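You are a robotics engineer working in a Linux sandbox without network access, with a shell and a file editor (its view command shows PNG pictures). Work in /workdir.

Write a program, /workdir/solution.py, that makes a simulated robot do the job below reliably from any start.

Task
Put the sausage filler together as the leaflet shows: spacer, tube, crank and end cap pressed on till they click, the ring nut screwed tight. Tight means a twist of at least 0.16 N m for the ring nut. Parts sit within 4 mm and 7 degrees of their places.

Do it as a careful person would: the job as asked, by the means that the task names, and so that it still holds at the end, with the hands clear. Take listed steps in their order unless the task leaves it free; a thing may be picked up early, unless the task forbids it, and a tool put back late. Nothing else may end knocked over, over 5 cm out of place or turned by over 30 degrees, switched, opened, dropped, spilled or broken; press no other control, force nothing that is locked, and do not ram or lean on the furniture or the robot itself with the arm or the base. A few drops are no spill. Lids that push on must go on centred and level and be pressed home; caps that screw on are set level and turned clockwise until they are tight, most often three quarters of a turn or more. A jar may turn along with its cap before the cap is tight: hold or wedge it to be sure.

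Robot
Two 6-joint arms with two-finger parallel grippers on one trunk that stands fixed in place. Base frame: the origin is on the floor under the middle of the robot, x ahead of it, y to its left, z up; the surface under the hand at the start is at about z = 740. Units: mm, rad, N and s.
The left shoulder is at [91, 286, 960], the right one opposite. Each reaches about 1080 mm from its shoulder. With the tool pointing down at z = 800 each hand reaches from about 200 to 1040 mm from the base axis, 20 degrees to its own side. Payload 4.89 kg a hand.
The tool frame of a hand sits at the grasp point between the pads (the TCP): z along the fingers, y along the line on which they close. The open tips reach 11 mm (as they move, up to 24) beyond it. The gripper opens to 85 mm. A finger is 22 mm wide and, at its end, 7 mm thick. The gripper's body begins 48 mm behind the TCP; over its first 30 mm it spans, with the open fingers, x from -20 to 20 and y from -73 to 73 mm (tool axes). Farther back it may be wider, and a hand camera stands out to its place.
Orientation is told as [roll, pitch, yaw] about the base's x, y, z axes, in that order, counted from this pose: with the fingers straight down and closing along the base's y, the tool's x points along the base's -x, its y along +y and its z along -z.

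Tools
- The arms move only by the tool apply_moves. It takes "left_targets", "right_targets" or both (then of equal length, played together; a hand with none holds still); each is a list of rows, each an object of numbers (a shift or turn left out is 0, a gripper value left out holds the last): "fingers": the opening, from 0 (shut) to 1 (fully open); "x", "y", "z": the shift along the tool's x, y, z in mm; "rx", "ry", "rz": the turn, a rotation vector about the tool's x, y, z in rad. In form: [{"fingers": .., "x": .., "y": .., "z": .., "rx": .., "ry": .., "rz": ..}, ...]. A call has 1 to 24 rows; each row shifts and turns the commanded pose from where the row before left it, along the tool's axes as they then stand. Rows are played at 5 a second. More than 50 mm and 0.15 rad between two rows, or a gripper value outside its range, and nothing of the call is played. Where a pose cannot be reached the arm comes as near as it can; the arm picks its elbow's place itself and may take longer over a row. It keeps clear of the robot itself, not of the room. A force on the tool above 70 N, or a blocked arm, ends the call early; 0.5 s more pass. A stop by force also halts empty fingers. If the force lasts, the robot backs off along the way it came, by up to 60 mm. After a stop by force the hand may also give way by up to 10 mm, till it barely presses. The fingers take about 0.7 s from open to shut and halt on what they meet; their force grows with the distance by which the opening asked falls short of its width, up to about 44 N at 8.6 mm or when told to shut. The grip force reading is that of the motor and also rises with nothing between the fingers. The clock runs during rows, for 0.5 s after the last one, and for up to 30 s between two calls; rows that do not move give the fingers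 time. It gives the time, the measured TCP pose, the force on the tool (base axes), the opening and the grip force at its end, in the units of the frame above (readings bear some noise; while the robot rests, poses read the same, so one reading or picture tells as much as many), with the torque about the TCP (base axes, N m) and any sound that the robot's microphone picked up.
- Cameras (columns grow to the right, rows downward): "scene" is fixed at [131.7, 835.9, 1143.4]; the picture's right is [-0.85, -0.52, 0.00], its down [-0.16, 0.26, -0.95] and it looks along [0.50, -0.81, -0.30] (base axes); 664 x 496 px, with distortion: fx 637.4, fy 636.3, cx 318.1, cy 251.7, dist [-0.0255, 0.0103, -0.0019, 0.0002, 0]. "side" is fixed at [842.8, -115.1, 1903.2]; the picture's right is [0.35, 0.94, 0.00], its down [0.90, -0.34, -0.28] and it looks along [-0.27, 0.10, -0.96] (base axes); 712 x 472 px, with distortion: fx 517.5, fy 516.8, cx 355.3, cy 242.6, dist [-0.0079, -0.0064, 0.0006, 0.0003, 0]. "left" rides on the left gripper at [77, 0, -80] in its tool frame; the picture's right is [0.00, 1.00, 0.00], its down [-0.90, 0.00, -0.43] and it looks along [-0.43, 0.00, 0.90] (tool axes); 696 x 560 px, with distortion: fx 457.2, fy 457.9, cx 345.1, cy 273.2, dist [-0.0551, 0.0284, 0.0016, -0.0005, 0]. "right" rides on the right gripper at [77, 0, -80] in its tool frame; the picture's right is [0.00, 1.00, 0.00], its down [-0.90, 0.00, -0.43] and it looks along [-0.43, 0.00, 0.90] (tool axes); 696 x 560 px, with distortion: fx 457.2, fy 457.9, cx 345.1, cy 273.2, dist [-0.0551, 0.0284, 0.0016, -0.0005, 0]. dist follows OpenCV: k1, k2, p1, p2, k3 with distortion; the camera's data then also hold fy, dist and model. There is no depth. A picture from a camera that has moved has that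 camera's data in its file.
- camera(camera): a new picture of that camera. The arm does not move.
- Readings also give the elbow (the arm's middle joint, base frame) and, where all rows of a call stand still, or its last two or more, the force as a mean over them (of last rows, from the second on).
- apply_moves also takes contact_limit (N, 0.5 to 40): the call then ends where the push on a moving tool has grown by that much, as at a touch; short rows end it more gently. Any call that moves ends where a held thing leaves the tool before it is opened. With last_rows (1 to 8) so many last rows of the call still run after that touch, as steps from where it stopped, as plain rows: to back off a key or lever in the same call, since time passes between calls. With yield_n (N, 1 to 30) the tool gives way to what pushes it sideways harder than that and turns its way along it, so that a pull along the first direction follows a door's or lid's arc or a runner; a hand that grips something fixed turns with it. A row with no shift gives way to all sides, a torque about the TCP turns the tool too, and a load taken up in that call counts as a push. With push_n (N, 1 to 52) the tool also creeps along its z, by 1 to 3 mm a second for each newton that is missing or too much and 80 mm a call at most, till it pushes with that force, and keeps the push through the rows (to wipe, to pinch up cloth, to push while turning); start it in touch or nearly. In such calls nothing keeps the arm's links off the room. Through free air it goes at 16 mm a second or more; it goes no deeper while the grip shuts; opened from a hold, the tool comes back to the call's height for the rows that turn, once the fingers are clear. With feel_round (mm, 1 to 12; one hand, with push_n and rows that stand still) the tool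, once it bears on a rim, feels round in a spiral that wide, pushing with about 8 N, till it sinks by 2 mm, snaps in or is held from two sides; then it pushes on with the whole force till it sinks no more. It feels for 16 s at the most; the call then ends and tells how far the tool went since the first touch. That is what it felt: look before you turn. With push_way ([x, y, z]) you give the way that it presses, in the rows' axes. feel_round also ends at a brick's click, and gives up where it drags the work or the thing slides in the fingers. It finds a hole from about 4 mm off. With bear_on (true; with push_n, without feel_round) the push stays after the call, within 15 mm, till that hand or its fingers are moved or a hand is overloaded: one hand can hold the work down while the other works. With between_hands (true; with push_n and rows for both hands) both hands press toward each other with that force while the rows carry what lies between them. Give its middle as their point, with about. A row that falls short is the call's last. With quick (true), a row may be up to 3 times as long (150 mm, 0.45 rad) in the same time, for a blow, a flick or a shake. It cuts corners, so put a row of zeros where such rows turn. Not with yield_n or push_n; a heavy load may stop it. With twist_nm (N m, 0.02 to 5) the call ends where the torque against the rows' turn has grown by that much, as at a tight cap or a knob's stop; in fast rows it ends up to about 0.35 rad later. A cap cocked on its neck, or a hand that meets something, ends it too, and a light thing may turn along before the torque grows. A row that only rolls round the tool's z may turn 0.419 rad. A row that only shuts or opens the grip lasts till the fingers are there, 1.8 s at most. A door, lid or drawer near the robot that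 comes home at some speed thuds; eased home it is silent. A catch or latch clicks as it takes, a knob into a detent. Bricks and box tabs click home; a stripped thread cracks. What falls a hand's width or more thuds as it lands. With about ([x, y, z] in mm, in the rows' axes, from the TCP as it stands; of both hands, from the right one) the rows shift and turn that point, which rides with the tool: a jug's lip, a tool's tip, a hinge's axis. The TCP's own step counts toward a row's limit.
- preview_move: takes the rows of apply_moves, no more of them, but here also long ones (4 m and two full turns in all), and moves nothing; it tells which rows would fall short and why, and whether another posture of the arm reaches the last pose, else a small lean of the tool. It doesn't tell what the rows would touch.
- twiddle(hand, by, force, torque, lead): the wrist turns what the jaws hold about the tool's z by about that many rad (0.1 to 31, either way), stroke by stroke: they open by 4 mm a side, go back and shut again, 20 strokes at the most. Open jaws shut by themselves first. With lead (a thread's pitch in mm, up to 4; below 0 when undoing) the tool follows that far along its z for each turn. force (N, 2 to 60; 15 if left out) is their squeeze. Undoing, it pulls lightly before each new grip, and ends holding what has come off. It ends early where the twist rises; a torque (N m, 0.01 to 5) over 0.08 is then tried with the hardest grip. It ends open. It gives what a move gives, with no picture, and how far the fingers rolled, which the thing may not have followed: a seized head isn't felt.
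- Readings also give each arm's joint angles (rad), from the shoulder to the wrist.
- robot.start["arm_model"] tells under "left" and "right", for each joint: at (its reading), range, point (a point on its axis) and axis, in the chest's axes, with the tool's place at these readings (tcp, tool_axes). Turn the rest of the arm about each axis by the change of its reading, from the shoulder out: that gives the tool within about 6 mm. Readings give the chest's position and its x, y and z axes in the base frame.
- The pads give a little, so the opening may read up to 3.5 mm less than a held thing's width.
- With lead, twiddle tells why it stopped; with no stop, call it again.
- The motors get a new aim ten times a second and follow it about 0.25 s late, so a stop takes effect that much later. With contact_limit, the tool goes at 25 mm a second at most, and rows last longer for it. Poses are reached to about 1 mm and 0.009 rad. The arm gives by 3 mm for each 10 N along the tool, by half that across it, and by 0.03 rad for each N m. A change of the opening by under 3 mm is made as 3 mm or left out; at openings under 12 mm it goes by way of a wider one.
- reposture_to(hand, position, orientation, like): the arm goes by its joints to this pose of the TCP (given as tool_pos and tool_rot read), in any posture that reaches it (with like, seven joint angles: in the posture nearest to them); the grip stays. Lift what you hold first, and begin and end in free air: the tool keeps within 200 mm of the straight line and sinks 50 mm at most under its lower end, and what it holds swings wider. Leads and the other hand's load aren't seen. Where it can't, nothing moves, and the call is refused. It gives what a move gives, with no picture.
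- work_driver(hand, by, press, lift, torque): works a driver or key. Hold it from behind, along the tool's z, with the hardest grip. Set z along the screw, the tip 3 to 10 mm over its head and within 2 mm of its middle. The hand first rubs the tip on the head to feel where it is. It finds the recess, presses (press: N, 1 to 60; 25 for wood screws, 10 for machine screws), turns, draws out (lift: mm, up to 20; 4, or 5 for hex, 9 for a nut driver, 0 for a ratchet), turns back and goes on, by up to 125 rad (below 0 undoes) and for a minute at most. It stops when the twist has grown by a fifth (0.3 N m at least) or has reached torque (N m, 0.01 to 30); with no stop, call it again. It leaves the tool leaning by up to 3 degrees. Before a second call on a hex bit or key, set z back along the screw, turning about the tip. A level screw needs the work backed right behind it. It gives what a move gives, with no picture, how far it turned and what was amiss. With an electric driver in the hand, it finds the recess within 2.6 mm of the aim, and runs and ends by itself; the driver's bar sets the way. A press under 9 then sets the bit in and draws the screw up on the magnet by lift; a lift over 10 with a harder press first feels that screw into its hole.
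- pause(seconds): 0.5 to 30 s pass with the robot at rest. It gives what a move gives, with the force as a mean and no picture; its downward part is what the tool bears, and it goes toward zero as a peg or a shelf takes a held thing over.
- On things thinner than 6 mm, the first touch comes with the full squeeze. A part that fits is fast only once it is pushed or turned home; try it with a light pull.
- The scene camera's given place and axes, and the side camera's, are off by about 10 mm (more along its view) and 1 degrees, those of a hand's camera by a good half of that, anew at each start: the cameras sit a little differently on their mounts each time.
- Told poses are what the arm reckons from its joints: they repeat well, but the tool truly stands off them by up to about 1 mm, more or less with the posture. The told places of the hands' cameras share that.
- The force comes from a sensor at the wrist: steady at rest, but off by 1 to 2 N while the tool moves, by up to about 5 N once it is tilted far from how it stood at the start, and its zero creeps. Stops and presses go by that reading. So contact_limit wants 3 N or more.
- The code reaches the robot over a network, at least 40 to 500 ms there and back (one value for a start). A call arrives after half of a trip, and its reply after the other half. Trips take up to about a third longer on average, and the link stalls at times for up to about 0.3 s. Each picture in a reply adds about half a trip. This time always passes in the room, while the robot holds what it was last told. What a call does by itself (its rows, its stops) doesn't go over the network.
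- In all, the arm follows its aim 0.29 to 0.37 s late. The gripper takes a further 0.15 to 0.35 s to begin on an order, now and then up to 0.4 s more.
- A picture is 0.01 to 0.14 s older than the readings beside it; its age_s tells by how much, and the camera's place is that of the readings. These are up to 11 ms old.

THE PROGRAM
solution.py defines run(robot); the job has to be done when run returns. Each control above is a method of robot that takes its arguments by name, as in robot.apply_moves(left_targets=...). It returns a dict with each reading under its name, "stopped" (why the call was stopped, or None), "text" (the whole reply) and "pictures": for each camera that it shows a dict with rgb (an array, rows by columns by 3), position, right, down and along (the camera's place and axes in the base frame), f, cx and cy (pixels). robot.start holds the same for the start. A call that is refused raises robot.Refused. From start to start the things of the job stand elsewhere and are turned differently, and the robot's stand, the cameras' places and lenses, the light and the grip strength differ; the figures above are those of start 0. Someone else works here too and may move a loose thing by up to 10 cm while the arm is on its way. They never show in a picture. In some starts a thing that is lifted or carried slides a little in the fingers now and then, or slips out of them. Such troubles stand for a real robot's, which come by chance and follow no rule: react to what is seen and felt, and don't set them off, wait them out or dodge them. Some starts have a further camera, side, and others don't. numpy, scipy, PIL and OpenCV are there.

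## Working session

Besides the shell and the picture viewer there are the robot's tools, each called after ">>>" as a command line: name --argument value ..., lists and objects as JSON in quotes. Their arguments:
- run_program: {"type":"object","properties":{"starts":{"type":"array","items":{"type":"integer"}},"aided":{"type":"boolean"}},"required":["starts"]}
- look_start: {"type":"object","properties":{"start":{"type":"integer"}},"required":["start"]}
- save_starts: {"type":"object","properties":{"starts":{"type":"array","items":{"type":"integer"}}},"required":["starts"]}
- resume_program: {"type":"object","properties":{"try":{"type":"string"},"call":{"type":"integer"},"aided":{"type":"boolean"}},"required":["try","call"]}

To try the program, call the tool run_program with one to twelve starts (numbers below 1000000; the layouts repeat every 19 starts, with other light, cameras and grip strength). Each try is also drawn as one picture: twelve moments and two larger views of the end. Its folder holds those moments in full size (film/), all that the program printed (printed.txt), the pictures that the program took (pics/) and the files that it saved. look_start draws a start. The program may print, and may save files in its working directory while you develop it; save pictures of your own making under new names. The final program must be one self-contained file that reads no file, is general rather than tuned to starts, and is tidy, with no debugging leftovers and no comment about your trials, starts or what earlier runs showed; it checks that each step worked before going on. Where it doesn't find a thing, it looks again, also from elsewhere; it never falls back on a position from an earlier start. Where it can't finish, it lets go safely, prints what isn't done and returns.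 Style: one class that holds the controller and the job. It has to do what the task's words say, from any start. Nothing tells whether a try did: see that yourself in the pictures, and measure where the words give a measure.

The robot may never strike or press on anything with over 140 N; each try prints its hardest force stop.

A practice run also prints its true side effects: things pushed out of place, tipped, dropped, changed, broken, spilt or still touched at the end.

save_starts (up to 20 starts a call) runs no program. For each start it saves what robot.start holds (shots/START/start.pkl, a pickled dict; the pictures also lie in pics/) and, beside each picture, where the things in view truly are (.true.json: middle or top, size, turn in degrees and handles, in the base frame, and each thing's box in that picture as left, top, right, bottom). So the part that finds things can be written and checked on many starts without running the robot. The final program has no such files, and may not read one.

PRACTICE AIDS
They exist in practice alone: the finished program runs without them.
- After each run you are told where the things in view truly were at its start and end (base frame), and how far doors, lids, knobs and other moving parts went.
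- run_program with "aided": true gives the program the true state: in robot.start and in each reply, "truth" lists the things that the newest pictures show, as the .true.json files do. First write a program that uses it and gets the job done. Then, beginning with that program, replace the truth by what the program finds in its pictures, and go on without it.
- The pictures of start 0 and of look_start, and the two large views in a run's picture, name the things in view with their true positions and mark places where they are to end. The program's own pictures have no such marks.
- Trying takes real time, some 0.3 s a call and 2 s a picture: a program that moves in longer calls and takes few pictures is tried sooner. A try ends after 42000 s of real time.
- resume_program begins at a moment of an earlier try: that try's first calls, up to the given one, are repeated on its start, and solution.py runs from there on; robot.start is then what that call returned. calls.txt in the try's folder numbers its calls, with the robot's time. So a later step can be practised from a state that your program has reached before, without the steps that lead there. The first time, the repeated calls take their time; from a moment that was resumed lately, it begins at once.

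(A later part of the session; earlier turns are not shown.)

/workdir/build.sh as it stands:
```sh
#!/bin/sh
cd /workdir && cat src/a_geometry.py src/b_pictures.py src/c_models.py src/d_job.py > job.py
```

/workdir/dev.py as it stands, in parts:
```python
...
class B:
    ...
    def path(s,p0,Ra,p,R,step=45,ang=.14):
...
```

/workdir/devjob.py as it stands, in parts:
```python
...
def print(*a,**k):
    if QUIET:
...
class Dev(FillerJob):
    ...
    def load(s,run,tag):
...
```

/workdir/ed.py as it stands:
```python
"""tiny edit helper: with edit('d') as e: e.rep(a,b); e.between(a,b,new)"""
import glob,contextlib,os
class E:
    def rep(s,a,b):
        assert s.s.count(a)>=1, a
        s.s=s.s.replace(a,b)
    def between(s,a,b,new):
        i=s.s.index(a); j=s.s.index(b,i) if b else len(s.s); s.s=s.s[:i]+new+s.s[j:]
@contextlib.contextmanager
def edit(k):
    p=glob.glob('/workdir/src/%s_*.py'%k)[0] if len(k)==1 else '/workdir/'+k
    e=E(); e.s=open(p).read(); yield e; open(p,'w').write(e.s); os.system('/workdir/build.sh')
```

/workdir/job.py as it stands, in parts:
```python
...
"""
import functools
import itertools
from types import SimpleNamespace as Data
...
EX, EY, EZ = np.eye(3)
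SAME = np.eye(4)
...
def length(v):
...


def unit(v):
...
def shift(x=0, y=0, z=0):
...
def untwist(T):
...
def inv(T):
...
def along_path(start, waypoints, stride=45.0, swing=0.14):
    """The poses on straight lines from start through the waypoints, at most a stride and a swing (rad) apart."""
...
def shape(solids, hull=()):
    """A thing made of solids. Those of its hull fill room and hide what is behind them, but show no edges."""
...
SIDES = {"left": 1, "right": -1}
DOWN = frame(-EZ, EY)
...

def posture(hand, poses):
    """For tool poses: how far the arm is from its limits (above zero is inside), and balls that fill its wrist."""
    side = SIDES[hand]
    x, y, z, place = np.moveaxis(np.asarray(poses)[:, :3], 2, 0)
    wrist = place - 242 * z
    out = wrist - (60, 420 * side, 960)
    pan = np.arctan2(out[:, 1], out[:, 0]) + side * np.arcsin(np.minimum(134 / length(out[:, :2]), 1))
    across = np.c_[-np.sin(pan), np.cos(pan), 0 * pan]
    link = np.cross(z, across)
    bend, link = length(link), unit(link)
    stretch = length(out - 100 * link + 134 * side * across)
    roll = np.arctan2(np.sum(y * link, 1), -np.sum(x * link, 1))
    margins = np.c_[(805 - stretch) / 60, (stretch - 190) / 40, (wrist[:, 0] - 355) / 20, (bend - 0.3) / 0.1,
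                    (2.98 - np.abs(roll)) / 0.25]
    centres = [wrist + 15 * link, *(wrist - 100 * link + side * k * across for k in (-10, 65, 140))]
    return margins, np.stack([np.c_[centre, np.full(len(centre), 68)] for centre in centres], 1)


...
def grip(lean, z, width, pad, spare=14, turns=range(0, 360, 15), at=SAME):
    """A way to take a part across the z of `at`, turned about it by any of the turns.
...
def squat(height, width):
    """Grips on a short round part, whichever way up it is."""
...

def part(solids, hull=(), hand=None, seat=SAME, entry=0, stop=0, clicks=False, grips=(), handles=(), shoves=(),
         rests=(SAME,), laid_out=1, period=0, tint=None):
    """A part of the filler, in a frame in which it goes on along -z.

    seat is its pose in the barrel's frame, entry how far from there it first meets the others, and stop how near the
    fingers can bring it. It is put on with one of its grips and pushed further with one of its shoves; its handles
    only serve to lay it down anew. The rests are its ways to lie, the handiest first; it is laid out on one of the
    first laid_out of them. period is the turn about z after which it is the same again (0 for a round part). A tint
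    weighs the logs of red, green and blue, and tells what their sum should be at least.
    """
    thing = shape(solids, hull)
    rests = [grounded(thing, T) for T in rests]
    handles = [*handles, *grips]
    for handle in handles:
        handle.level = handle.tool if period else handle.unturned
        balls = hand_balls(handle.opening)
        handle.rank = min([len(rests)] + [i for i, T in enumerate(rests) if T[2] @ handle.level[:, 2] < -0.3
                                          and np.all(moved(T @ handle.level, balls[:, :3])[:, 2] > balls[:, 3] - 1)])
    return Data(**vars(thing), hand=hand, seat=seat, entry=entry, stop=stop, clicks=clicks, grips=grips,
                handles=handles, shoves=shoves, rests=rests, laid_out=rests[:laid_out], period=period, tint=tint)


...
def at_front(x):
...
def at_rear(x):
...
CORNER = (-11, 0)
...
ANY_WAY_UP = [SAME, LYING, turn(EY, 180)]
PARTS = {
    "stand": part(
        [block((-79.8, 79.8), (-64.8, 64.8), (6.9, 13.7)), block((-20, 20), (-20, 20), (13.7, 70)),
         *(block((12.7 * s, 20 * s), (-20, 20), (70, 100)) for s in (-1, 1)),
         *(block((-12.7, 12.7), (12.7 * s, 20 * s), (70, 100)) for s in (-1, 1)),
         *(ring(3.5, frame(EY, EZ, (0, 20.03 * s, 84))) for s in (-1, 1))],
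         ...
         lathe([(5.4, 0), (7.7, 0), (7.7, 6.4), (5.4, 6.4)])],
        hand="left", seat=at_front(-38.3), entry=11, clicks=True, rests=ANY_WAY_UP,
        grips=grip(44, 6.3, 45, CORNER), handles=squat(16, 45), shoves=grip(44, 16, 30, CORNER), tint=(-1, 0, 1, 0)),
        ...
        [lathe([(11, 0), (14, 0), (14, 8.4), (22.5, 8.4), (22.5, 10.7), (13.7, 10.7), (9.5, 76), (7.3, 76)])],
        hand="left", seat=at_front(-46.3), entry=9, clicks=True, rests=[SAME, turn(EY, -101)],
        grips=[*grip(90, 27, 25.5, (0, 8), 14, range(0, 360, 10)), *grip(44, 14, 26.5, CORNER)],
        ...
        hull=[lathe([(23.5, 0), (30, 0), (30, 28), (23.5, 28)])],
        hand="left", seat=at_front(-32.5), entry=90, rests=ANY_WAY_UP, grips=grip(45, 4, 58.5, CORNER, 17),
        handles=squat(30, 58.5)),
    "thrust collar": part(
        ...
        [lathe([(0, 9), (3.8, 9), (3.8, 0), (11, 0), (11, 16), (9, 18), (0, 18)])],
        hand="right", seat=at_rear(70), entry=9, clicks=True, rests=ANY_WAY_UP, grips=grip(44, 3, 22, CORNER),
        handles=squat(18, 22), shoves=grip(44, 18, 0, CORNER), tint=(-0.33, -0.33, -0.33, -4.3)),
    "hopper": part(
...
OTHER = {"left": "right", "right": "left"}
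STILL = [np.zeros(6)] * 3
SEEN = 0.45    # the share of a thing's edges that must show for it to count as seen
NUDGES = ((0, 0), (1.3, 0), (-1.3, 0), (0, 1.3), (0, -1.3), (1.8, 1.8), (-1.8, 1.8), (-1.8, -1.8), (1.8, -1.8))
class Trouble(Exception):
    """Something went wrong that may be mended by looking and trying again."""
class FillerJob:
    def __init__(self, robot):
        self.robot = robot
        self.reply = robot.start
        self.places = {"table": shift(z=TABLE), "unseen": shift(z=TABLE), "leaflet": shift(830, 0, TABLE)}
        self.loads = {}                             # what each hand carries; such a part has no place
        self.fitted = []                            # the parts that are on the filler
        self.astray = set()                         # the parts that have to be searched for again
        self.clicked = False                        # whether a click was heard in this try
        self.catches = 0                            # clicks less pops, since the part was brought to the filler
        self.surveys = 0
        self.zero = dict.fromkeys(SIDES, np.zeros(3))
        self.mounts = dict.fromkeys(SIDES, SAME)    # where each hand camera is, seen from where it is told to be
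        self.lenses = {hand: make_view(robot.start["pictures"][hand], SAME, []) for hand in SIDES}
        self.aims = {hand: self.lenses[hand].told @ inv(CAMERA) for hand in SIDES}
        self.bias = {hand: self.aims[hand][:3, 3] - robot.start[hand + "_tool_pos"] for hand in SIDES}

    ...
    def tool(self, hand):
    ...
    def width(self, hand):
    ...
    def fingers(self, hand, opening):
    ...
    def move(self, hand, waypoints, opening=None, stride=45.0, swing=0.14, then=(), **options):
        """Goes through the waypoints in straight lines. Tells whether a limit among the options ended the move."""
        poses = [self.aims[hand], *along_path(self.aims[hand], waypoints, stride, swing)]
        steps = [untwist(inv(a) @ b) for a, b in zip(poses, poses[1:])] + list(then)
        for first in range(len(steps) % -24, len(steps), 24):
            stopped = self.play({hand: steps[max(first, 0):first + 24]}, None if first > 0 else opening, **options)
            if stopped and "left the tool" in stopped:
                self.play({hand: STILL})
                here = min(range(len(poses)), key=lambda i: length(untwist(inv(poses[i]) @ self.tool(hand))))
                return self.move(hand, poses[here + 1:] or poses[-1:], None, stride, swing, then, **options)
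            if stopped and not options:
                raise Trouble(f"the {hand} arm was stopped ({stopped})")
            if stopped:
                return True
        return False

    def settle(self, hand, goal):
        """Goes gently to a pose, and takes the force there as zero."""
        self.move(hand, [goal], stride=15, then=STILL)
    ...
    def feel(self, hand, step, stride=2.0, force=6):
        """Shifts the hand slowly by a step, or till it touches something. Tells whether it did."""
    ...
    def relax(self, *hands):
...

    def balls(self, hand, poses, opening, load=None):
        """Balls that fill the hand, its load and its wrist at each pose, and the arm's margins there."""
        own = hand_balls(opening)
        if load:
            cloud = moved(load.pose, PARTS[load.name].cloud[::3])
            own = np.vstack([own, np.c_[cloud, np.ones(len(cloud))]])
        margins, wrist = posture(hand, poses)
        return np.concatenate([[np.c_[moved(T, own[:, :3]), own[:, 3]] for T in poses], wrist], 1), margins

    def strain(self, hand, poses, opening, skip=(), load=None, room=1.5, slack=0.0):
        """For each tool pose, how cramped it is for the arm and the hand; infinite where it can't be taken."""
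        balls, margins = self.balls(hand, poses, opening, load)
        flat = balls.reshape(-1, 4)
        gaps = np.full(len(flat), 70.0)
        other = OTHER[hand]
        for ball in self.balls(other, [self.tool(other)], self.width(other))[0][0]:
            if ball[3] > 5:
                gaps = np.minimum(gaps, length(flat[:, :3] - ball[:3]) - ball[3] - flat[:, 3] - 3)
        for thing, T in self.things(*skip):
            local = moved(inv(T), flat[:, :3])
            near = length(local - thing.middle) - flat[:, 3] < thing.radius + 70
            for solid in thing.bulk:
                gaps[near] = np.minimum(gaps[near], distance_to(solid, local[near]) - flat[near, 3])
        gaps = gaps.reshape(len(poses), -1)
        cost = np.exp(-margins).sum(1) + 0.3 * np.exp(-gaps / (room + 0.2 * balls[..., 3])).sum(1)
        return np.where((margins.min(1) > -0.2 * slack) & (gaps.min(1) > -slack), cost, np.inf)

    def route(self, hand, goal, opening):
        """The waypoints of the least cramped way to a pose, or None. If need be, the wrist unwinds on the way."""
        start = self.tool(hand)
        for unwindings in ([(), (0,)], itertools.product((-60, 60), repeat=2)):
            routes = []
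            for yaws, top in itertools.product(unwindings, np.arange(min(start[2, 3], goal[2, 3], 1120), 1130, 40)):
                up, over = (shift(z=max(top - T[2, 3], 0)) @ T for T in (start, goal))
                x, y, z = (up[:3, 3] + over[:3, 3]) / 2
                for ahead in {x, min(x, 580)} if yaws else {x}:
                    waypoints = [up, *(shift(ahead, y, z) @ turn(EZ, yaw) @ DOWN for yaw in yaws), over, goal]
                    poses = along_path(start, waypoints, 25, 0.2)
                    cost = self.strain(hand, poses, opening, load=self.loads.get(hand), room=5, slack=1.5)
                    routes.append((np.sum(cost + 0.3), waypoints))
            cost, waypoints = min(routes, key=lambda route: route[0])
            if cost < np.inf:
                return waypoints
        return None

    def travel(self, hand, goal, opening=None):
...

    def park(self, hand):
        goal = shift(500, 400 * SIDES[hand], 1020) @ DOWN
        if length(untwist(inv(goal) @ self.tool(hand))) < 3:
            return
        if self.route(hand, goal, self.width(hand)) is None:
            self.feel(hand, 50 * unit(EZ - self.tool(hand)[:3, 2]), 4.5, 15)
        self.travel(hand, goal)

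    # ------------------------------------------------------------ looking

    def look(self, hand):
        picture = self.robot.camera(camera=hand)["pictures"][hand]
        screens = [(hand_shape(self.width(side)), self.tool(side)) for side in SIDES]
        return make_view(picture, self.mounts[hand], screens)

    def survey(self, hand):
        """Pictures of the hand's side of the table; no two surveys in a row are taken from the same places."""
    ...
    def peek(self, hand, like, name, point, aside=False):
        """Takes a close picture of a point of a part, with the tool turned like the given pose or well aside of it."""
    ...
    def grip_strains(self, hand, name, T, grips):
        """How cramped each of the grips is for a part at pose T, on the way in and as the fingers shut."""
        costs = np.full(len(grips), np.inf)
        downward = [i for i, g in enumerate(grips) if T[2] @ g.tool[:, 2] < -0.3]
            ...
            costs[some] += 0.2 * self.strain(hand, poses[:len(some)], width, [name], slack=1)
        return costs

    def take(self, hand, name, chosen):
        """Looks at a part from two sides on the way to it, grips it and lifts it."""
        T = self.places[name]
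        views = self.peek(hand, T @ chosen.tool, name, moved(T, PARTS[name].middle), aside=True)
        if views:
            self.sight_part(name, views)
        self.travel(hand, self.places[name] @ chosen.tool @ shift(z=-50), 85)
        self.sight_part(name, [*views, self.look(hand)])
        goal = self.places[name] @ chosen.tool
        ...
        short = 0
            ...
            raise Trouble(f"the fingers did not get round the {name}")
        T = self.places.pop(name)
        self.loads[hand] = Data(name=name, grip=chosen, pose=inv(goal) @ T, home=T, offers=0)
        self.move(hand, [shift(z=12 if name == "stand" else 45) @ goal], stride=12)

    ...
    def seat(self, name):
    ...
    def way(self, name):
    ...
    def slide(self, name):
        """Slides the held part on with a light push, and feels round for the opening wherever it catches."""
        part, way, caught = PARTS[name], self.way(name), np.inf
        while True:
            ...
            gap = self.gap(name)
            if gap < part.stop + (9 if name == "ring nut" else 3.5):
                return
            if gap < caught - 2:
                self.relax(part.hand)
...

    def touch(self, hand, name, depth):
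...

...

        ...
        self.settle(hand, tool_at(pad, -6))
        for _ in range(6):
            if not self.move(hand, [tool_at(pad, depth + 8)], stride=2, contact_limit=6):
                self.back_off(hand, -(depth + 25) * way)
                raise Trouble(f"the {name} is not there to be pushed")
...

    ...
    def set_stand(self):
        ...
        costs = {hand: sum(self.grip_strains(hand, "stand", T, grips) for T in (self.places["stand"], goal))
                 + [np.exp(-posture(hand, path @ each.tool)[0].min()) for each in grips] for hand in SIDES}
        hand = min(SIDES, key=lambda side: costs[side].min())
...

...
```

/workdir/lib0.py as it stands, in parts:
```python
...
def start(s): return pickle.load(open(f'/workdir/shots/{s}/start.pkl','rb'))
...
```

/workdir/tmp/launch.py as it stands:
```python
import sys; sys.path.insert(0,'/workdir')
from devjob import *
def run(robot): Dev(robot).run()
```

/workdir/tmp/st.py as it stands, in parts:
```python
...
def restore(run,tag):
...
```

```bash
cd /workdir && cat > tmp/e1.py <<'EOF'
from ed import *
with edit('c') as e:
    e.rep('''def part(solids, hull=(), hand=None, seat=SAME, entry=0, stop=0, clicks=False, grips=(), handles=(), shoves=(),
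         rests=(SAME,), laid_out=1, period=0, tint=None):''','''def part(solids, hull=(), hand=None, seat=SAME, entry=0, stop=0, snug=7, clicks=False, grips=(), handles=(), shoves=(),
         rests=(SAME,), laid_out=1, period=0, tint=None):''')
    e.between('''    seat is its pose in the barrel's frame''','''    thing = shape(solids, hull)''','''    seat is its pose in the barrel's frame, entry how far from there it first meets the others, and stop how near the
    fingers can bring it; within snug of that, it is past every rim. It is put on with one of its grips and pushed
    further with one of its shoves; its handles only serve to lay it down anew. The rests are its ways to lie, the
    handiest first; it is laid out on one of the first laid_out of them. period is the turn about z after which it is
    the same again (0 for a round part). A tint weighs the logs of red, green and blue, and tells what their sum should
    be at least.
    """
''')
    e.rep('entry=entry, stop=stop, clicks=clicks, grips=grips,\n                handles=handles, shoves=shoves, rests=rests, laid_out=rests[:laid_out], period=period, tint=tint)',
          'entry=entry, stop=stop, snug=snug, clicks=clicks, grips=grips,\n                handles=handles, shoves=shoves, rests=rests, laid_out=rests[:laid_out], period=period, tint=tint)')
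    e.rep('seat=at_front(-38.3), entry=11, clicks=True','seat=at_front(-38.3), entry=11, snug=4.5, clicks=True')
    e.rep('seat=at_front(-46.3), entry=9, clicks=True','seat=at_front(-46.3), entry=9, snug=5.5, clicks=True')
    e.rep('seat=at_front(-32.5), entry=90, rests=ANY_WAY_UP, grips=grip(45, 4, 58.5, CORNER, 17),\n        handles=squat(30, 58.5)),',
          'seat=at_front(-32.5), entry=90, snug=9, rests=ANY_WAY_UP,\n        grips=grip(45, 4, 58.5, CORNER, 17), handles=squat(30, 58.5)),')
    e.rep('seat=at_rear(70), entry=9, clicks=True, rests=ANY_WAY_UP, grips=grip(44, 3, 22, CORNER),\n        handles=squat(18, 22), shoves=grip(44, 18, 0, CORNER), tint=(-0.33, -0.33, -0.33, -4.3)),',
          'seat=at_rear(70), entry=9, snug=3.5, clicks=True, rests=ANY_WAY_UP,\n        grips=grip(44, 3, 22, CORNER), handles=squat(18, 22), shoves=grip(44, 18, 0, CORNER),\n        tint=(-0.33, -0.33, -0.33, -4.3)),')
with edit('d') as e:
    e.rep('''            if gap < part.stop + (9 if name == "ring nut" else 3.5):
                return
''','''            if gap < part.stop + part.snug + (0 if nudges else 2):
                return
''')
    e.rep('part, way, caught = PARTS[name], self.way(name), np.inf','part, way, caught, nudges = PARTS[name], self.way(name), np.inf, NUDGES')
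    e.rep('''        self.travel(hand, self.places[name] @ chosen.tool @ shift(z=-50), 85)
''','''        above = self.places[name] @ chosen.tool @ shift(z=-50)
        self.fingers(hand, 85 if self.route(hand, above, 85) else chosen.opening)
        self.travel(hand, above)
''')
    e.rep('''        T = self.places[name]
        views = self.peek(hand, T @ chosen.tool''','''        T = self.places[name]
        self.balked[id(chosen)] += 1
        views = self.peek(hand, T @ chosen.tool''')
    e.rep('''        T = self.places.pop(name)
''','''        T = self.places.pop(name)
        self.balked.clear()
''')
    e.rep('''        return costs

    def take(''','''        return costs + [self.balked[id(each)] ** 2 for each in grips]

    def take(''')
    e.rep('''        self.clicked = False  ''','''        self.balked = collections.Counter()         # how often each grip has been tried in vain
        self.clicked = False  ''')
with edit('a') as e:
    e.rep('import functools\n','import collections\nimport functools\n')
EOF
./py tmp/e1.py && grep -n "snug" job.py && awk 'length>120' job.py; sed -n '/def slide/,/def touch/p' job.py
```

```text
577:def part(solids, hull=(), hand=None, seat=SAME, entry=0, stop=0, snug=7, clicks=False, grips=(), handles=(), shoves=(),
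582:    fingers can bring it; within snug of that, it is past every rim. It is put on with one of its grips and pushed
596:    return Data(**vars(thing), hand=hand, seat=seat, entry=entry, stop=stop, snug=snug, clicks=clicks, grips=grips,
667:        hand="left", seat=at_front(-38.3), entry=11, snug=4.5, clicks=True, rests=ANY_WAY_UP,
671:        hand="left", seat=at_front(-46.3), entry=9, snug=5.5, clicks=True, rests=[SAME, turn(EY, -101)],
678:        hand="left", seat=at_front(-32.5), entry=90, snug=9, rests=ANY_WAY_UP,
696:        hand="right", seat=at_rear(70), entry=9, snug=3.5, clicks=True, rests=ANY_WAY_UP,
1328:            if gap < part.stop + part.snug + (0 if nudges else 2):
    def slide(self, name):
        """Slides the held part on with a light push, and feels round for the opening wherever it catches."""
        part, way, caught, nudges = PARTS[name], self.way(name), np.inf, NUDGES
        while True:
            self.feel(part.hand, (self.gap(name) - (part.stop or -4)) * way)
            gap = self.gap(name)
            if gap < part.stop + part.snug + (0 if nudges else 2):
                return
            if gap < caught - 2:
                self.relax(part.hand)
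                caught, centre, nudges = gap, self.tool(part.hand), list(NUDGES)
            if not nudges:
                self.back_off(part.hand, (gap - part.entry - 20) * way)
                raise Trouble(f"the {name} does not go on")
            self.move(part.hand, [shift(*(self.seat(name)[:3, :3] @ (*nudges.pop(0), 2.5))) @ centre], stride=2)

    def touch(self, hand, name, depth):
```

```bash
cd /workdir && cat > tmp/e1.py <<'EOF'
from ed import *
with edit('c') as e:
    e.rep('stop=0, snug=7, clicks=False, grips=(), handles=(), shoves=(),\n         rests','stop=0, snug=7.5, clicks=False, grips=(), handles=(),\n         shoves=(), rests')
    e.rep('snug=4.5','snug=6.6'); e.rep('entry=9, snug=5.5, clicks','entry=9, clicks'); e.rep('snug=9,','snug=11,'); e.rep('snug=3.5','snug=5.8')
with edit('d') as e:
    e.between('    def slide(self, name):','            if not nudges:','''    def slide(self, name):
        """Slides the held part on with a light push, and feels round for the opening wherever it catches. The more
        nudges are in vain near its seat, the likelier it is that it is home and has only slid in the fingers."""
        part, way, caught = PARTS[name], self.way(name), np.inf
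        while True:
            self.feel(part.hand, (self.gap(name) - (part.stop or -4)) * way)
            gap = self.gap(name)
            if gap < caught - 2:
                caught, nudges = gap, list(NUDGES)
            if gap < part.stop + part.snug - 0.4 * len(nudges):
                return
            if len(nudges) == len(NUDGES):
                self.relax(part.hand)
                centre = self.tool(part.hand)
''')
EOF
./py tmp/e1.py && awk 'length>120' job.py; sed -n '/def slide/,/def touch/p' job.py; cp job.py solution.py
```

```text
    def slide(self, name):
        """Slides the held part on with a light push, and feels round for the opening wherever it catches. The more
        nudges are in vain near its seat, the likelier it is that it is home and has only slid in the fingers."""
        part, way, caught = PARTS[name], self.way(name), np.inf
        while True:
            self.feel(part.hand, (self.gap(name) - (part.stop or -4)) * way)
            gap = self.gap(name)
            if gap < caught - 2:
                caught, nudges = gap, list(NUDGES)
            if gap < part.stop + part.snug - 0.4 * len(nudges):
                return
            if len(nudges) == len(NUDGES):
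                self.relax(part.hand)
                centre = self.tool(part.hand)
            if not nudges:
                self.back_off(part.hand, (gap - part.entry - 20) * way)
                raise Trouble(f"the {name} does not go on")
            self.move(part.hand, [shift(*(self.seat(name)[:3, :3] @ (*nudges.pop(0), 2.5))) @ centre], stride=2)

    def touch(self, hand, name, depth):
```

>>> run_program --starts '[85,101]'

```text
start 85: the program ran to its end; ended at 437 s after 213 calls; force stops 0; side effects: sf tube is still touched; picture: runs/055_start85/film.png
truly, at the start (base frame, mm): filler stand middle [722.0, 42.0, 790.0], turned 10.0 degrees; filler barrel middle [797.0, -249.0, 807.0], turned -89.0 degrees; lock pin middle [616.0, 238.0, 763.0], turned -90.0 degrees; feed auger middle [814.0, 288.0, 767.0], turned 0.0 degrees; thrust collar middle [718.0, -303.0, 749.0], turned 111.0 degrees; feed hopper middle [802.0, -373.0, 768.0], turned -90.0 degrees; meat pusher middle [691.0, -411.0, 789.0], turned 136.0 degrees; star spacer middle [733.0, 329.0, 752.0], turned 154.0 degrees; sausage tube middle [741.0, 482.0, 756.0], turned 63.0 degrees; ring nut middle [580.0, 349.0, 759.0], turned -170.0 degrees; hand crank middle [652.0, -315.0, 756.0], turned 30.0 degrees; end cap middle [772.0, -472.0, 749.0], turned -14.0 degrees; green tray middle [709.0, 297.0, 754.0], turned -90.0 degrees; orange tray middle [707.0, -305.0, 755.0], turned -90.0 degrees
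truly, at the end (base frame, mm): filler stand middle [659.0, -1.0, 790.0], turned -90.0 degrees; filler barrel middle [659.0, -4.0, 875.0], turned -92.0 degrees; lock pin middle [652.0, -1.0, 823.0], turned -92.0 degrees; feed auger middle [659.0, -19.0, 867.0], turned -1.0 degrees; thrust collar middle [718.0, -303.0, 749.0], turned 111.0 degrees; feed hopper middle [802.0, -373.0, 768.0], turned -90.0 degrees; meat pusher middle [691.0, -411.0, 789.0], turned 136.0 degrees; star spacer middle [659.0, 42.0, 868.0], turned 180.0 degrees; sausage tube middle [725.0, 483.0, 854.0], turned 65.0 degrees; ring nut middle [580.0, 350.0, 759.0], turned -170.0 degrees; hand crank middle [652.0, -315.0, 756.0], turned 30.0 degrees; end cap middle [772.0, -472.0, 749.0], turned -14.0 degrees; green tray middle [709.0, 297.0, 754.0], turned -90.0 degrees; napkin middle [924.0, 576.0, 765.0], its own corners [[962.0, 621.0, 741.0], [801.0, 593.0, 748.0], [955.0, 506.0, 776.0], [1046.0, 531.0, 742.0]], 21% lying open; orange tray middle [707.0, -305.0, 755.0], turned -90.0 degrees; grey tray middle [772.0, 274.0, 536.0], turned 90.0 degrees
Trouble: the barrel is not where it was.
Trouble: the left hand has no free way.
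Trouble: the left hand has no free way.
Trouble: the left hand has no free way.
Trouble: the left hand has no free way.
Trouble: the left hand has no free way.
Trouble: the left hand has no free way.
Trouble: the left hand has no free way.
Trouble: the left hand has no free way.
Trouble: the left hand has no free way.
Trouble: the left hand has no free way.
Trouble: the left hand has no free way.
Not done: tube, ring nut, thrust collar, crank, end cap, hopper, pusher.

start 101: the program ran to its end; ended at 1095 s after 475 calls; force stops 0; side effects: none; picture: runs/055_start101/film.png
truly, at the start (base frame, mm): filler stand middle [828.0, -46.0, 790.0], turned -101.0 degrees; filler barrel middle [935.0, -257.0, 807.0], turned -85.0 degrees; lock pin middle [764.0, 195.0, 763.0], turned -90.0 degrees; feed auger middle [961.0, 246.0, 767.0], turned 0.0 degrees; thrust collar middle [700.0, -260.0, 749.0], turned 119.0 degrees; feed hopper middle [907.0, -418.0, 768.0], turned -53.0 degrees; meat pusher middle [810.0, -537.0, 785.0], turned 46.0 degrees; star spacer middle [894.0, 329.0, 752.0], turned -131.0 degrees; sausage tube middle [817.0, 427.0, 757.0], turned 108.0 degrees; ring nut middle [883.0, 229.0, 759.0], turned 115.0 degrees; hand crank middle [805.0, -267.0, 756.0], turned -51.0 degrees; end cap middle [713.0, -340.0, 753.0], turned -18.0 degrees; orange tray middle [848.0, -318.0, 755.0], turned -87.0 degrees
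truly, at the end (base frame, mm): filler stand middle [733.0, -3.0, 790.0], turned -90.0 degrees; filler barrel middle [734.0, -7.0, 875.0], turned -90.0 degrees; lock pin middle [726.0, -3.0, 823.0], turned -91.0 degrees; feed auger middle [734.0, -22.0, 867.0], turned 0.0 degrees; thrust collar middle [734.0, -58.0, 866.0], turned 0.0 degrees; feed hopper middle [734.0, -12.0, 944.0], turned -23.0 degrees; meat pusher middle [733.0, -12.0, 943.0], turned 66.0 degrees; star spacer middle [734.0, 39.0, 868.0], turned 0.0 degrees; sausage tube middle [734.0, 78.0, 868.0], turned 180.0 degrees; ring nut middle [734.0, 40.0, 868.0], turned 180.0 degrees; hand crank middle [732.0, -93.0, 831.0], turned 180.0 degrees; end cap middle [734.0, -86.0, 867.0], turned 180.0 degrees
The filler is put together.
```

View /workdir/runs/055_start85/film.png

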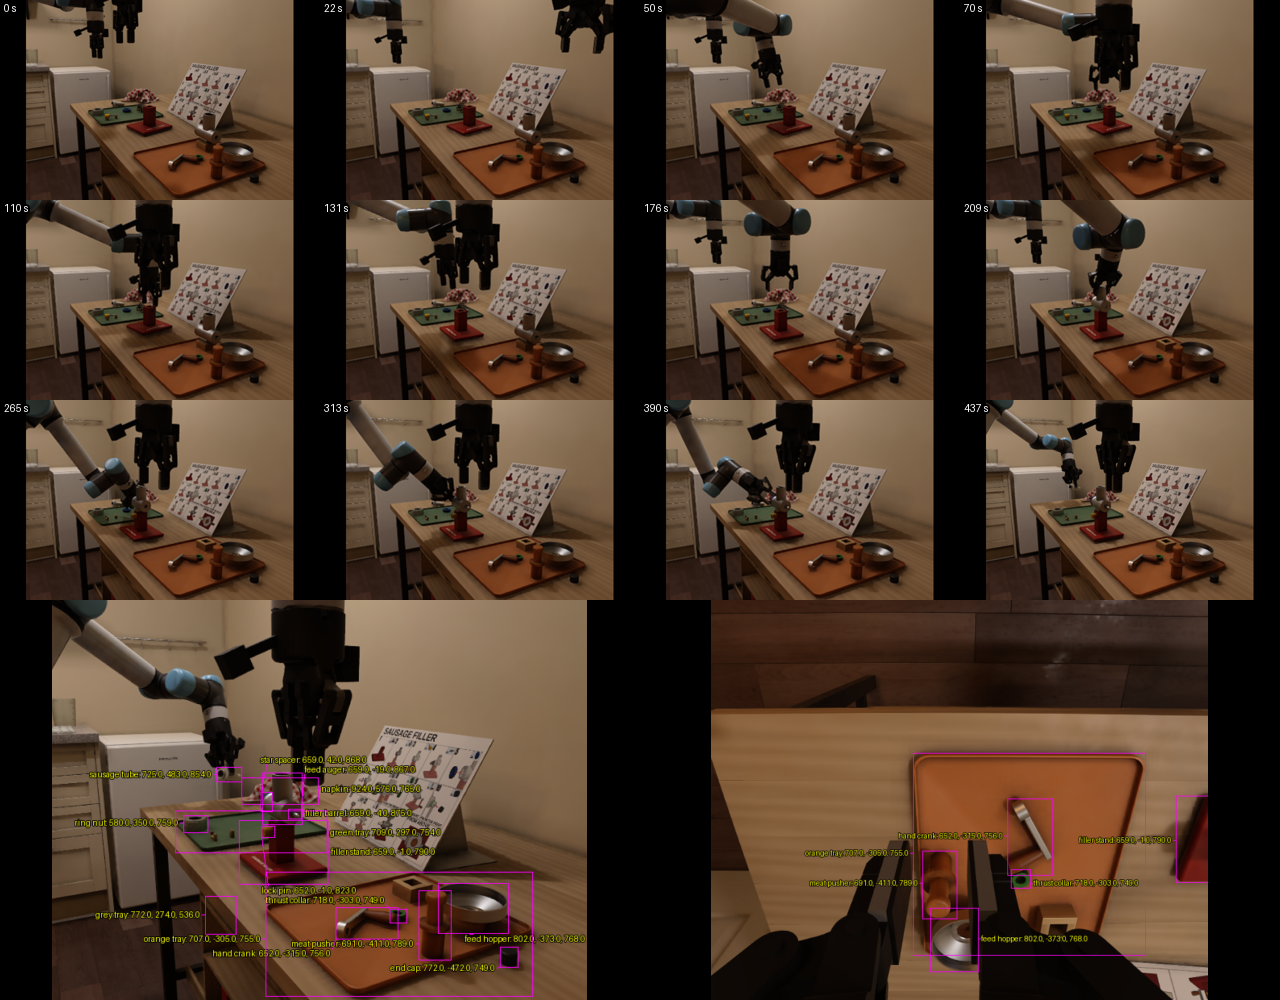

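```bash
cd /workdir; tail -32 runs/055_start85/calls.txt | cut -c1-200; ls runs/055_start85/pics | tail -5
```

```text
182 358.5 s apply_moves
183 360.0 s apply_moves
184 362.1 s apply_moves
185 366.3 s apply_moves
186 368.0 s apply_moves
187 368.9 s apply_moves
188 370.4 s apply_moves
189 372.4 s apply_moves
190 374.3 s apply_moves
191 376.2 s apply_moves
192 378.1 s apply_moves
193 380.0 s apply_moves
194 381.9 s apply_moves
195 383.9 s apply_moves
196 385.0 s apply_moves
197 386.1 s apply_moves
198 390.4 s apply_moves
199 394.4 s apply_moves
200 399.9 s apply_moves
201 400.0 s camera
202 401.3 s apply_moves
203 404.1 s apply_moves
204 404.1 s camera
205 406.5 s apply_moves
206 409.1 s apply_moves
207 410.4 s apply_moves
208 411.9 s apply_moves
209 413.9 s apply_moves
210 414.8 s apply_moves
211 414.9 s camera
212 435.5 s apply_moves
213 436.9 s apply_moves
236_left.png
239_left.json
239_left.png
247_left.json
247_left.png
```

```bash
cd /workdir && cat > solution.py <<'EOF'
import sys; sys.path.insert(0,'/workdir')
from devjob import *
def run(robot):
    j=Dev(robot); j.stop_after='tube'
    try: j.run()
    except Done: pass
EOF
cat runs/055_start85/pics/247_left.json | head -c 700; cat runs/055_start85/printed.txt | head -3
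```

```text
{"position": [787.2, 544.6, 871.4], "right": [0.4418, -0.7735, 0.4545], "down": [-0.7972, -0.1061, 0.5943], "along": [-0.4115, -0.6249, -0.6634], "f": 457.2, "cx": 345.1, "cy": 273.2, "fy": 457.9, "dist": [-0.0551, 0.0284, 0.0016, -0.0005, 0], "model": "radial", "age_s": 0.108}Trouble: the barrel is not where it was.
Trouble: the left hand has no free way.
Trouble: the left hand has no free way.
```

>>> run_program --starts '[85]' --aided true

```text
start 85: the program ran to its end; ended at 480 s after 242 calls; force stops 0; side effects: none; picture: runs/056_start85/film.png
truly, at the start (base frame, mm): filler stand middle [722.0, 42.0, 790.0], turned 10.0 degrees; filler barrel middle [797.0, -249.0, 807.0], turned -89.0 degrees; lock pin middle [616.0, 238.0, 763.0], turned -90.0 degrees; feed auger middle [814.0, 288.0, 767.0], turned 0.0 degrees; thrust collar middle [718.0, -303.0, 749.0], turned 111.0 degrees; feed hopper middle [802.0, -373.0, 768.0], turned -90.0 degrees; meat pusher middle [691.0, -411.0, 789.0], turned 136.0 degrees; star spacer middle [733.0, 329.0, 752.0], turned 154.0 degrees; sausage tube middle [741.0, 482.0, 756.0], turned 63.0 degrees; ring nut middle [580.0, 349.0, 759.0], turned -170.0 degrees; hand crank middle [652.0, -315.0, 756.0], turned 30.0 degrees; end cap middle [772.0, -472.0, 749.0], turned -14.0 degrees; green tray middle [709.0, 297.0, 754.0], turned -90.0 degrees; orange tray middle [707.0, -305.0, 755.0], turned -90.0 degrees
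truly, at the end (base frame, mm): filler stand middle [659.0, -1.0, 790.0], turned -90.0 degrees; filler barrel middle [659.0, -6.0, 875.0], turned -91.0 degrees; lock pin middle [652.0, -1.0, 823.0], turned -92.0 degrees; feed auger middle [659.0, -20.0, 867.0], turned -1.0 degrees; thrust collar middle [718.0, -303.0, 749.0], turned 111.0 degrees; feed hopper middle [802.0, -373.0, 768.0], turned -90.0 degrees; meat pusher middle [691.0, -411.0, 789.0], turned 136.0 degrees; star spacer middle [659.0, 41.0, 868.0], turned 179.0 degrees; sausage tube middle [660.0, 79.0, 868.0], turned 179.0 degrees; ring nut middle [580.0, 350.0, 759.0], turned -170.0 degrees; hand crank middle [652.0, -315.0, 756.0], turned 30.0 degrees; end cap middle [772.0, -472.0, 749.0], turned -14.0 degrees; orange tray middle [707.0, -305.0, 755.0], turned -90.0 degrees; green tray middle [708.0, 297.0, 754.0], turned -90.0 degrees; sausage filler leaflet middle [1013.0, 31.0, 873.0], turned -97.0 degrees
```

```bash
cd /workdir && sed -n '/saved spacer/,$p' runs/056_start85/log.txt | cut -c1-200 | head -40
```

```text
== saved spacer call 197 t 390.7
#197 t391 PUT_ON tube
#198 t395 FETCH tube
#198 t395 TAKE left tube
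  fit137 tube share 0.81 d [ 1.26 -0.93 -0.12] [-0.03  0.1  -0.06] mid [742.23 482.1  756.75] swell 0.000 0.2s
  fit138 tube share 0.78 d [-0.58  0.48 -0.71] [-0.06  0.18 -0.15] mid [741.65 482.57 756.17] swell 0.003 0.2s
  width 26.4
#208 t417 OFFER tube
  fit139 tube share 0.74 d [ 0.5   0.14 -0.38] [-0.    0.46 -0.8 ] mid [618.06  64.11 918.43] swell 0.002 0.1s
  fit140 filler share 0.71 d [ 0.66 -0.57  0.12] [ 0.05 -0.02  0.5 ] mid [659.6    0.26 874.34] swell 0.002 0.2s
#215 t436 SLIDE tube
  #216 t437.3 l 10 {'contact_limit': 6} [650.1, 76.9, 879.4] F [-0.6, 3.1, 3.7] T [-0.16, 0.32, -0.22] w 26.4 stopped in row 6 (left hand): CONTACT 
  #218 t440.0 l 8 {'contact_limit': 6} [649.8, 76.0, 880.2] F [-1.2, 1.2, 3.3] T [-0.11, 0.24, -0.17] w 26.4 stopped in row 5 (left hand): CONTACT 
  #220 t442.6 l 8 {'contact_limit': 6} [649.9, 75.7, 880.4] F [-1.4, 0.9, 3.0] T [-0.09, 0.16, -0.13] w 26.4 stopped in row 5 (left hand): CONTACT 
  #222 t445.4 l 8 {'contact_limit': 6} [650.0, 77.0, 877.6] F [-1.2, 3.3, 3.4] T [-0.11, 0.31, -0.21] w 26.4 stopped in row 4 (left hand): CONTACT 
  #224 t448.0 l 8 {'contact_limit': 6} [651.7, 76.6, 879.5] F [-1.2, 2.9, 3.4] T [-0.16, 0.23, -0.21] w 26.4 stopped in row 4 (left hand): CONTACT 
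  #226 t451.5 l 8 {'contact_limit': 6} [648.7, 70.2, 880.6] F [0.2, 2.7, 5.4] T [-0.14, 0.32, -0.16] w 26.4 stopped in row 8 (left hand): CONTACT 
  gap 2.1
#226 t452 SQUEEZE tube
#226 t452 TOUCH right barrel 0
  #231 t460.9 r 7 {'contact_limit': 6} [651.9, -73.3, 874.8] F [-2.2, -0.1, 1.5] T [-0.11, -0.09, -0.14] w 22.4 stopped in row 6 (right hand): CONTACT 
  went -0.5
  #235 t468.6 l 6  [649.9, 69.8, 881.2] F [-1.35, 27.94, 5.67] T [0.02, 0.33, 0.03] w 26.4  {'heard': 'snap'}
  #235 t468.6 r 6  [653.6, -72.9, 875.3] F [-4.57, -25.15, 3.22] T [-0.3, -0.1, -0.25] w 22.8  {'heard': 'snap'}
#240 t477 RELEASE left
== saved tube call 242 t 480.0
```

```bash
cd /workdir && cat > solution.py <<'EOF'
def run(robot):
    print(robot.start['text'])
EOF
ls runs/055_start85; for f in $(ls runs/055_start85/pics/*.json | tail -3); do echo $f; head -c 200 $f; echo; done
```

```text
calls.txt
film
film.png
pics
printed.txt
solution.py
runs/055_start85/pics/236_left.json
{"position": [828.9, 424.8, 903.3], "right": [-0.2505, -0.9425, -0.2211], "down": [-0.8338, 0.0939, 0.5441], "along": [-0.4919, 0.3206, -0.8095], "f": 457.2, "cx": 345.1, "cy": 273.2, "fy": 457.9, "di
runs/055_start85/pics/239_left.json
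{"position": [820.0, 565.1, 869.5], "right": [0.2174, -0.8508, 0.4785], "down": [-0.8354, 0.0915, 0.542], "along": [-0.5049, -0.5175, -0.6909], "f": 457.2, "cx": 345.1, "cy": 273.2, "fy": 457.9, "dist
runs/055_start85/pics/247_left.json
{"position": [787.2, 544.6, 871.4], "right": [0.4418, -0.7735, 0.4545], "down": [-0.7972, -0.1061, 0.5943], "along": [-0.4115, -0.6249, -0.6634], "f": 457.2, "cx": 345.1, "cy": 273.2, "fy": 457.9, "di
```

>>> resume_program --try "055_start85" --call 210

```text
start 85: the program ran to its end; ended at 415 s after 0 calls; force stops 0; side effects: sf tube is still touched; picture: runs/057_start85/film.png
truly, at the start (base frame, mm): filler stand middle [722.0, 42.0, 790.0], turned 10.0 degrees; filler barrel middle [797.0, -249.0, 807.0], turned -89.0 degrees; lock pin middle [616.0, 238.0, 763.0], turned -90.0 degrees; feed auger middle [814.0, 288.0, 767.0], turned 0.0 degrees; thrust collar middle [718.0, -303.0, 749.0], turned 111.0 degrees; feed hopper middle [802.0, -373.0, 768.0], turned -90.0 degrees; meat pusher middle [691.0, -411.0, 789.0], turned 136.0 degrees; star spacer middle [733.0, 329.0, 752.0], turned 154.0 degrees; sausage tube middle [741.0, 482.0, 756.0], turned 63.0 degrees; ring nut middle [580.0, 349.0, 759.0], turned -170.0 degrees; hand crank middle [652.0, -315.0, 756.0], turned 30.0 degrees; end cap middle [772.0, -472.0, 749.0], turned -14.0 degrees; green tray middle [709.0, 297.0, 754.0], turned -90.0 degrees; orange tray middle [707.0, -305.0, 755.0], turned -90.0 degrees
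truly, at the end (base frame, mm): filler stand middle [659.0, -1.0, 790.0], turned -90.0 degrees; filler barrel middle [659.0, -4.0, 875.0], turned -92.0 degrees; lock pin middle [652.0, -1.0, 823.0], turned -92.0 degrees; feed auger middle [659.0, -19.0, 867.0], turned -1.0 degrees; thrust collar middle [718.0, -303.0, 749.0], turned 111.0 degrees; feed hopper middle [802.0, -373.0, 768.0], turned -90.0 degrees; meat pusher middle [691.0, -411.0, 789.0], turned 136.0 degrees; star spacer middle [659.0, 42.0, 868.0], turned 180.0 degrees; sausage tube middle [725.0, 470.0, 805.0], turned 66.0 degrees; ring nut middle [580.0, 350.0, 759.0], turned -170.0 degrees; hand crank middle [652.0, -315.0, 756.0], turned 30.0 degrees; end cap middle [772.0, -472.0, 749.0], turned -14.0 degrees; green tray middle [709.0, 297.0, 754.0], turned -90.0 degrees; napkin middle [924.0, 576.0, 765.0], its own corners [[962.0, 621.0, 741.0], [801.0, 593.0, 748.0], [955.0, 506.0, 776.0], [1046.0, 531.0, 742.0]], 21% lying open; grey tray middle [772.0, 274.0, 536.0], turned 90.0 degrees; orange tray middle [707.0, -305.0, 755.0], turned -90.0 degrees
t: 414.8
left_tool_pos: [715.5, 475.1, 823.4]
left_tool_rot: [0.488, -0.253, -2.754]
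left_wrist_force: [-1.0, 0.5, 2.1]
left_torque: [0.12, -0.13, 0.05]
left_gripper_width: 26.0
left_finger_force: 47.7
left_joint angles: [-0.463, 0.668, 0.0, 1.543, 1.92, 1.101, 3.06]
left_elbow: [299.1, 531.1, 1292.8]
left hand out of reach, approached as far as the arm can: row 1 (row 1: joint 6 at its end (1 is at the shoulder); short by 9.0 mm and 0.122 rad)
right_tool_pos: [500.6, -398.3, 1022.0]
right_tool_rot: [-0.002, 0.004, 0.003]
right_wrist_force: [-1.1, 0.0, -0.3]
right_torque: [0.04, -0.17, 0.0]
right_gripper_width: 22.0
right_finger_force: 0.0
right_joint angles: [-0.258, -0.126, 0.0, 2.0, 1.873, 1.574, -0.262]
right_elbow: [9.9, -400.0, 1382.0]
left joints allow a turn about the tool's z of: [6.109, 0.0]
chest position: [-0.1, 0.1, 960.0]
chest axes: [[1.0, 0.0, 0.0], [0.0, 1.0, -0.0001], [0.0, 0.0001, 1.0]]
```

```bash
cd /workdir; cat > tmp/e1.py <<'EOF'
from ed import *
with edit('c') as e:
    e.rep('''def posture(hand, poses):
    """For tool poses: how far the arm is from its limits (above zero is inside), and balls that fill its wrist."""
''','''def posture(hand, poses, path=False):
    """For tool poses: how far the arm is from its limits (above zero is inside), and balls that fill its wrist.

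    On a path the wrist has to roll from each pose to the next, and a limit that is passed at its start may stay so.
    """
''')
    e.rep('''(2.98 - np.abs(roll)) / 0.25]
''','''(2.94 - np.abs(np.unwrap(roll) if path else roll)) / 0.25]
    margins -= path * np.minimum(margins[0], 0) * (margins < 0)
''')
with edit('d') as e:
    e.rep('def balls(self, hand, poses, opening, load=None):','def balls(self, hand, poses, opening, load=None, path=False):')
    e.rep('margins, wrist = posture(hand, poses)','margins, wrist = posture(hand, poses, path)')
    e.rep('room=1.5, slack=0.0):','room=1.5, slack=0.0, path=False):')
    e.rep('balls, margins = self.balls(hand, poses, opening, load)','balls, margins = self.balls(hand, poses, opening, load, path)')
    e.rep('''                    poses = along_path(start, waypoints, 25, 0.2)
                    cost = self.strain(hand, poses, opening, load=self.loads.get(hand), room=5, slack=1.5)
                    routes.append((np.sum(cost + 0.3), waypoints))
''','''                    poses = [start, *along_path(start, waypoints, 25, 0.2)]
                    cost = self.strain(hand, poses, opening, load=self.loads.get(hand), room=5, slack=1.5, path=True)
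                    routes.append((np.sum(cost[1:] + 0.3), waypoints))
''')
    e.rep('''            if stopped:
                return True
        return False
''','''            if stopped:
                return True
            if "out of reach" in self.reply["text"] and length(self.tool(hand)[:, 3] - poses[-1][:, 3]) > 10:
                raise Trouble(f"the {hand} arm does not reach so far")
        return False
''')
    e.between('    def park(self, hand):','    # ------------------------------------------------------------ looking','''    def withdraw(self, hand):
        """Feels its way back and up with a hand that is hemmed in."""
        if self.route(hand, PARKED[hand], self.width(hand)) is None:
            self.feel(hand, 50 * unit(EZ - self.tool(hand)[:3, 2]), 4.5, 15)

    def park(self, hand):
        if length(untwist(inv(PARKED[hand]) @ self.tool(hand))) > 3:
            self.withdraw(hand)
            self.travel(hand, PARKED[hand])

''')
    e.rep('STILL = [np.zeros(6)] * 3\n','PARKED = {hand: shift(500, 400 * side, 1020) @ DOWN for hand, side in SIDES.items()}\nSTILL = [np.zeros(6)] * 3\n')
    e.rep('''        for _ in range(6):
            try:
''','''        for attempt in range(6):
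            try:
                for hand in SIDES if attempt else ():
                    self.withdraw(hand)
''')
    e.rep('posture(hand, path @ each.tool)[0]','posture(hand, path @ each.tool, True)[0]')
EOF
./py tmp/e1.py; awk 'length>120' job.py; cat > tmp/t11.py <<'EOF'
sys=__import__('sys'); sys.path.insert(0,'/workdir/tmp')
from st import *
import job
errs=[]
for f in glob.glob('/workdir/runs/053*/state_*.pkl'):
    d=pickle.load(open(f,'rb')); j=FillerJob(R); j.reply=d['reply']; j.bias=d['bias']
    for h in SIDES:
        m=posture(h,[j.tool(h)])[0][0]; errs.append((2.94-0.25*m[4])-abs(j.reply[h+'_joint angles'][6]))
print(np.percentile(errs,[0,5,50,95,100]))
j=restore('056_start85','spacer')
j.reply=dict(j.reply,left_tool_pos=[715.5, 475.1, 823.4],left_tool_rot=[0.488, -0.253, -2.754],left_gripper_width=26)
print(posture('left',[j.tool('left')])[0]); j.places.pop('tube')
w=j.route('left',PARKED['left'],26); print(w and len(w))
for g in PARTS['tube'].grips[:36:3]:
    T=j.seat('tube')@g.tool@shift(z=-60)
    if j.strain('left',[T],26)[0]<np.inf: w=j.route('left',T,26); print(w and len(w), posture('left',[T])[0][0,4])
EOF
./py tmp/t11.py
```

```text
[-0.01 -0.    0.    0.    0.  ]
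[[ 3.65  9.9  18.38  5.92 -0.48]]
5
5 6.716411796788557
5 6.341407518503769
5 6.572032723387742
5 6.89351578879879
```

```bash
cd /workdir && cp tmp/launch.py solution.py
```

```text
(no output)
```

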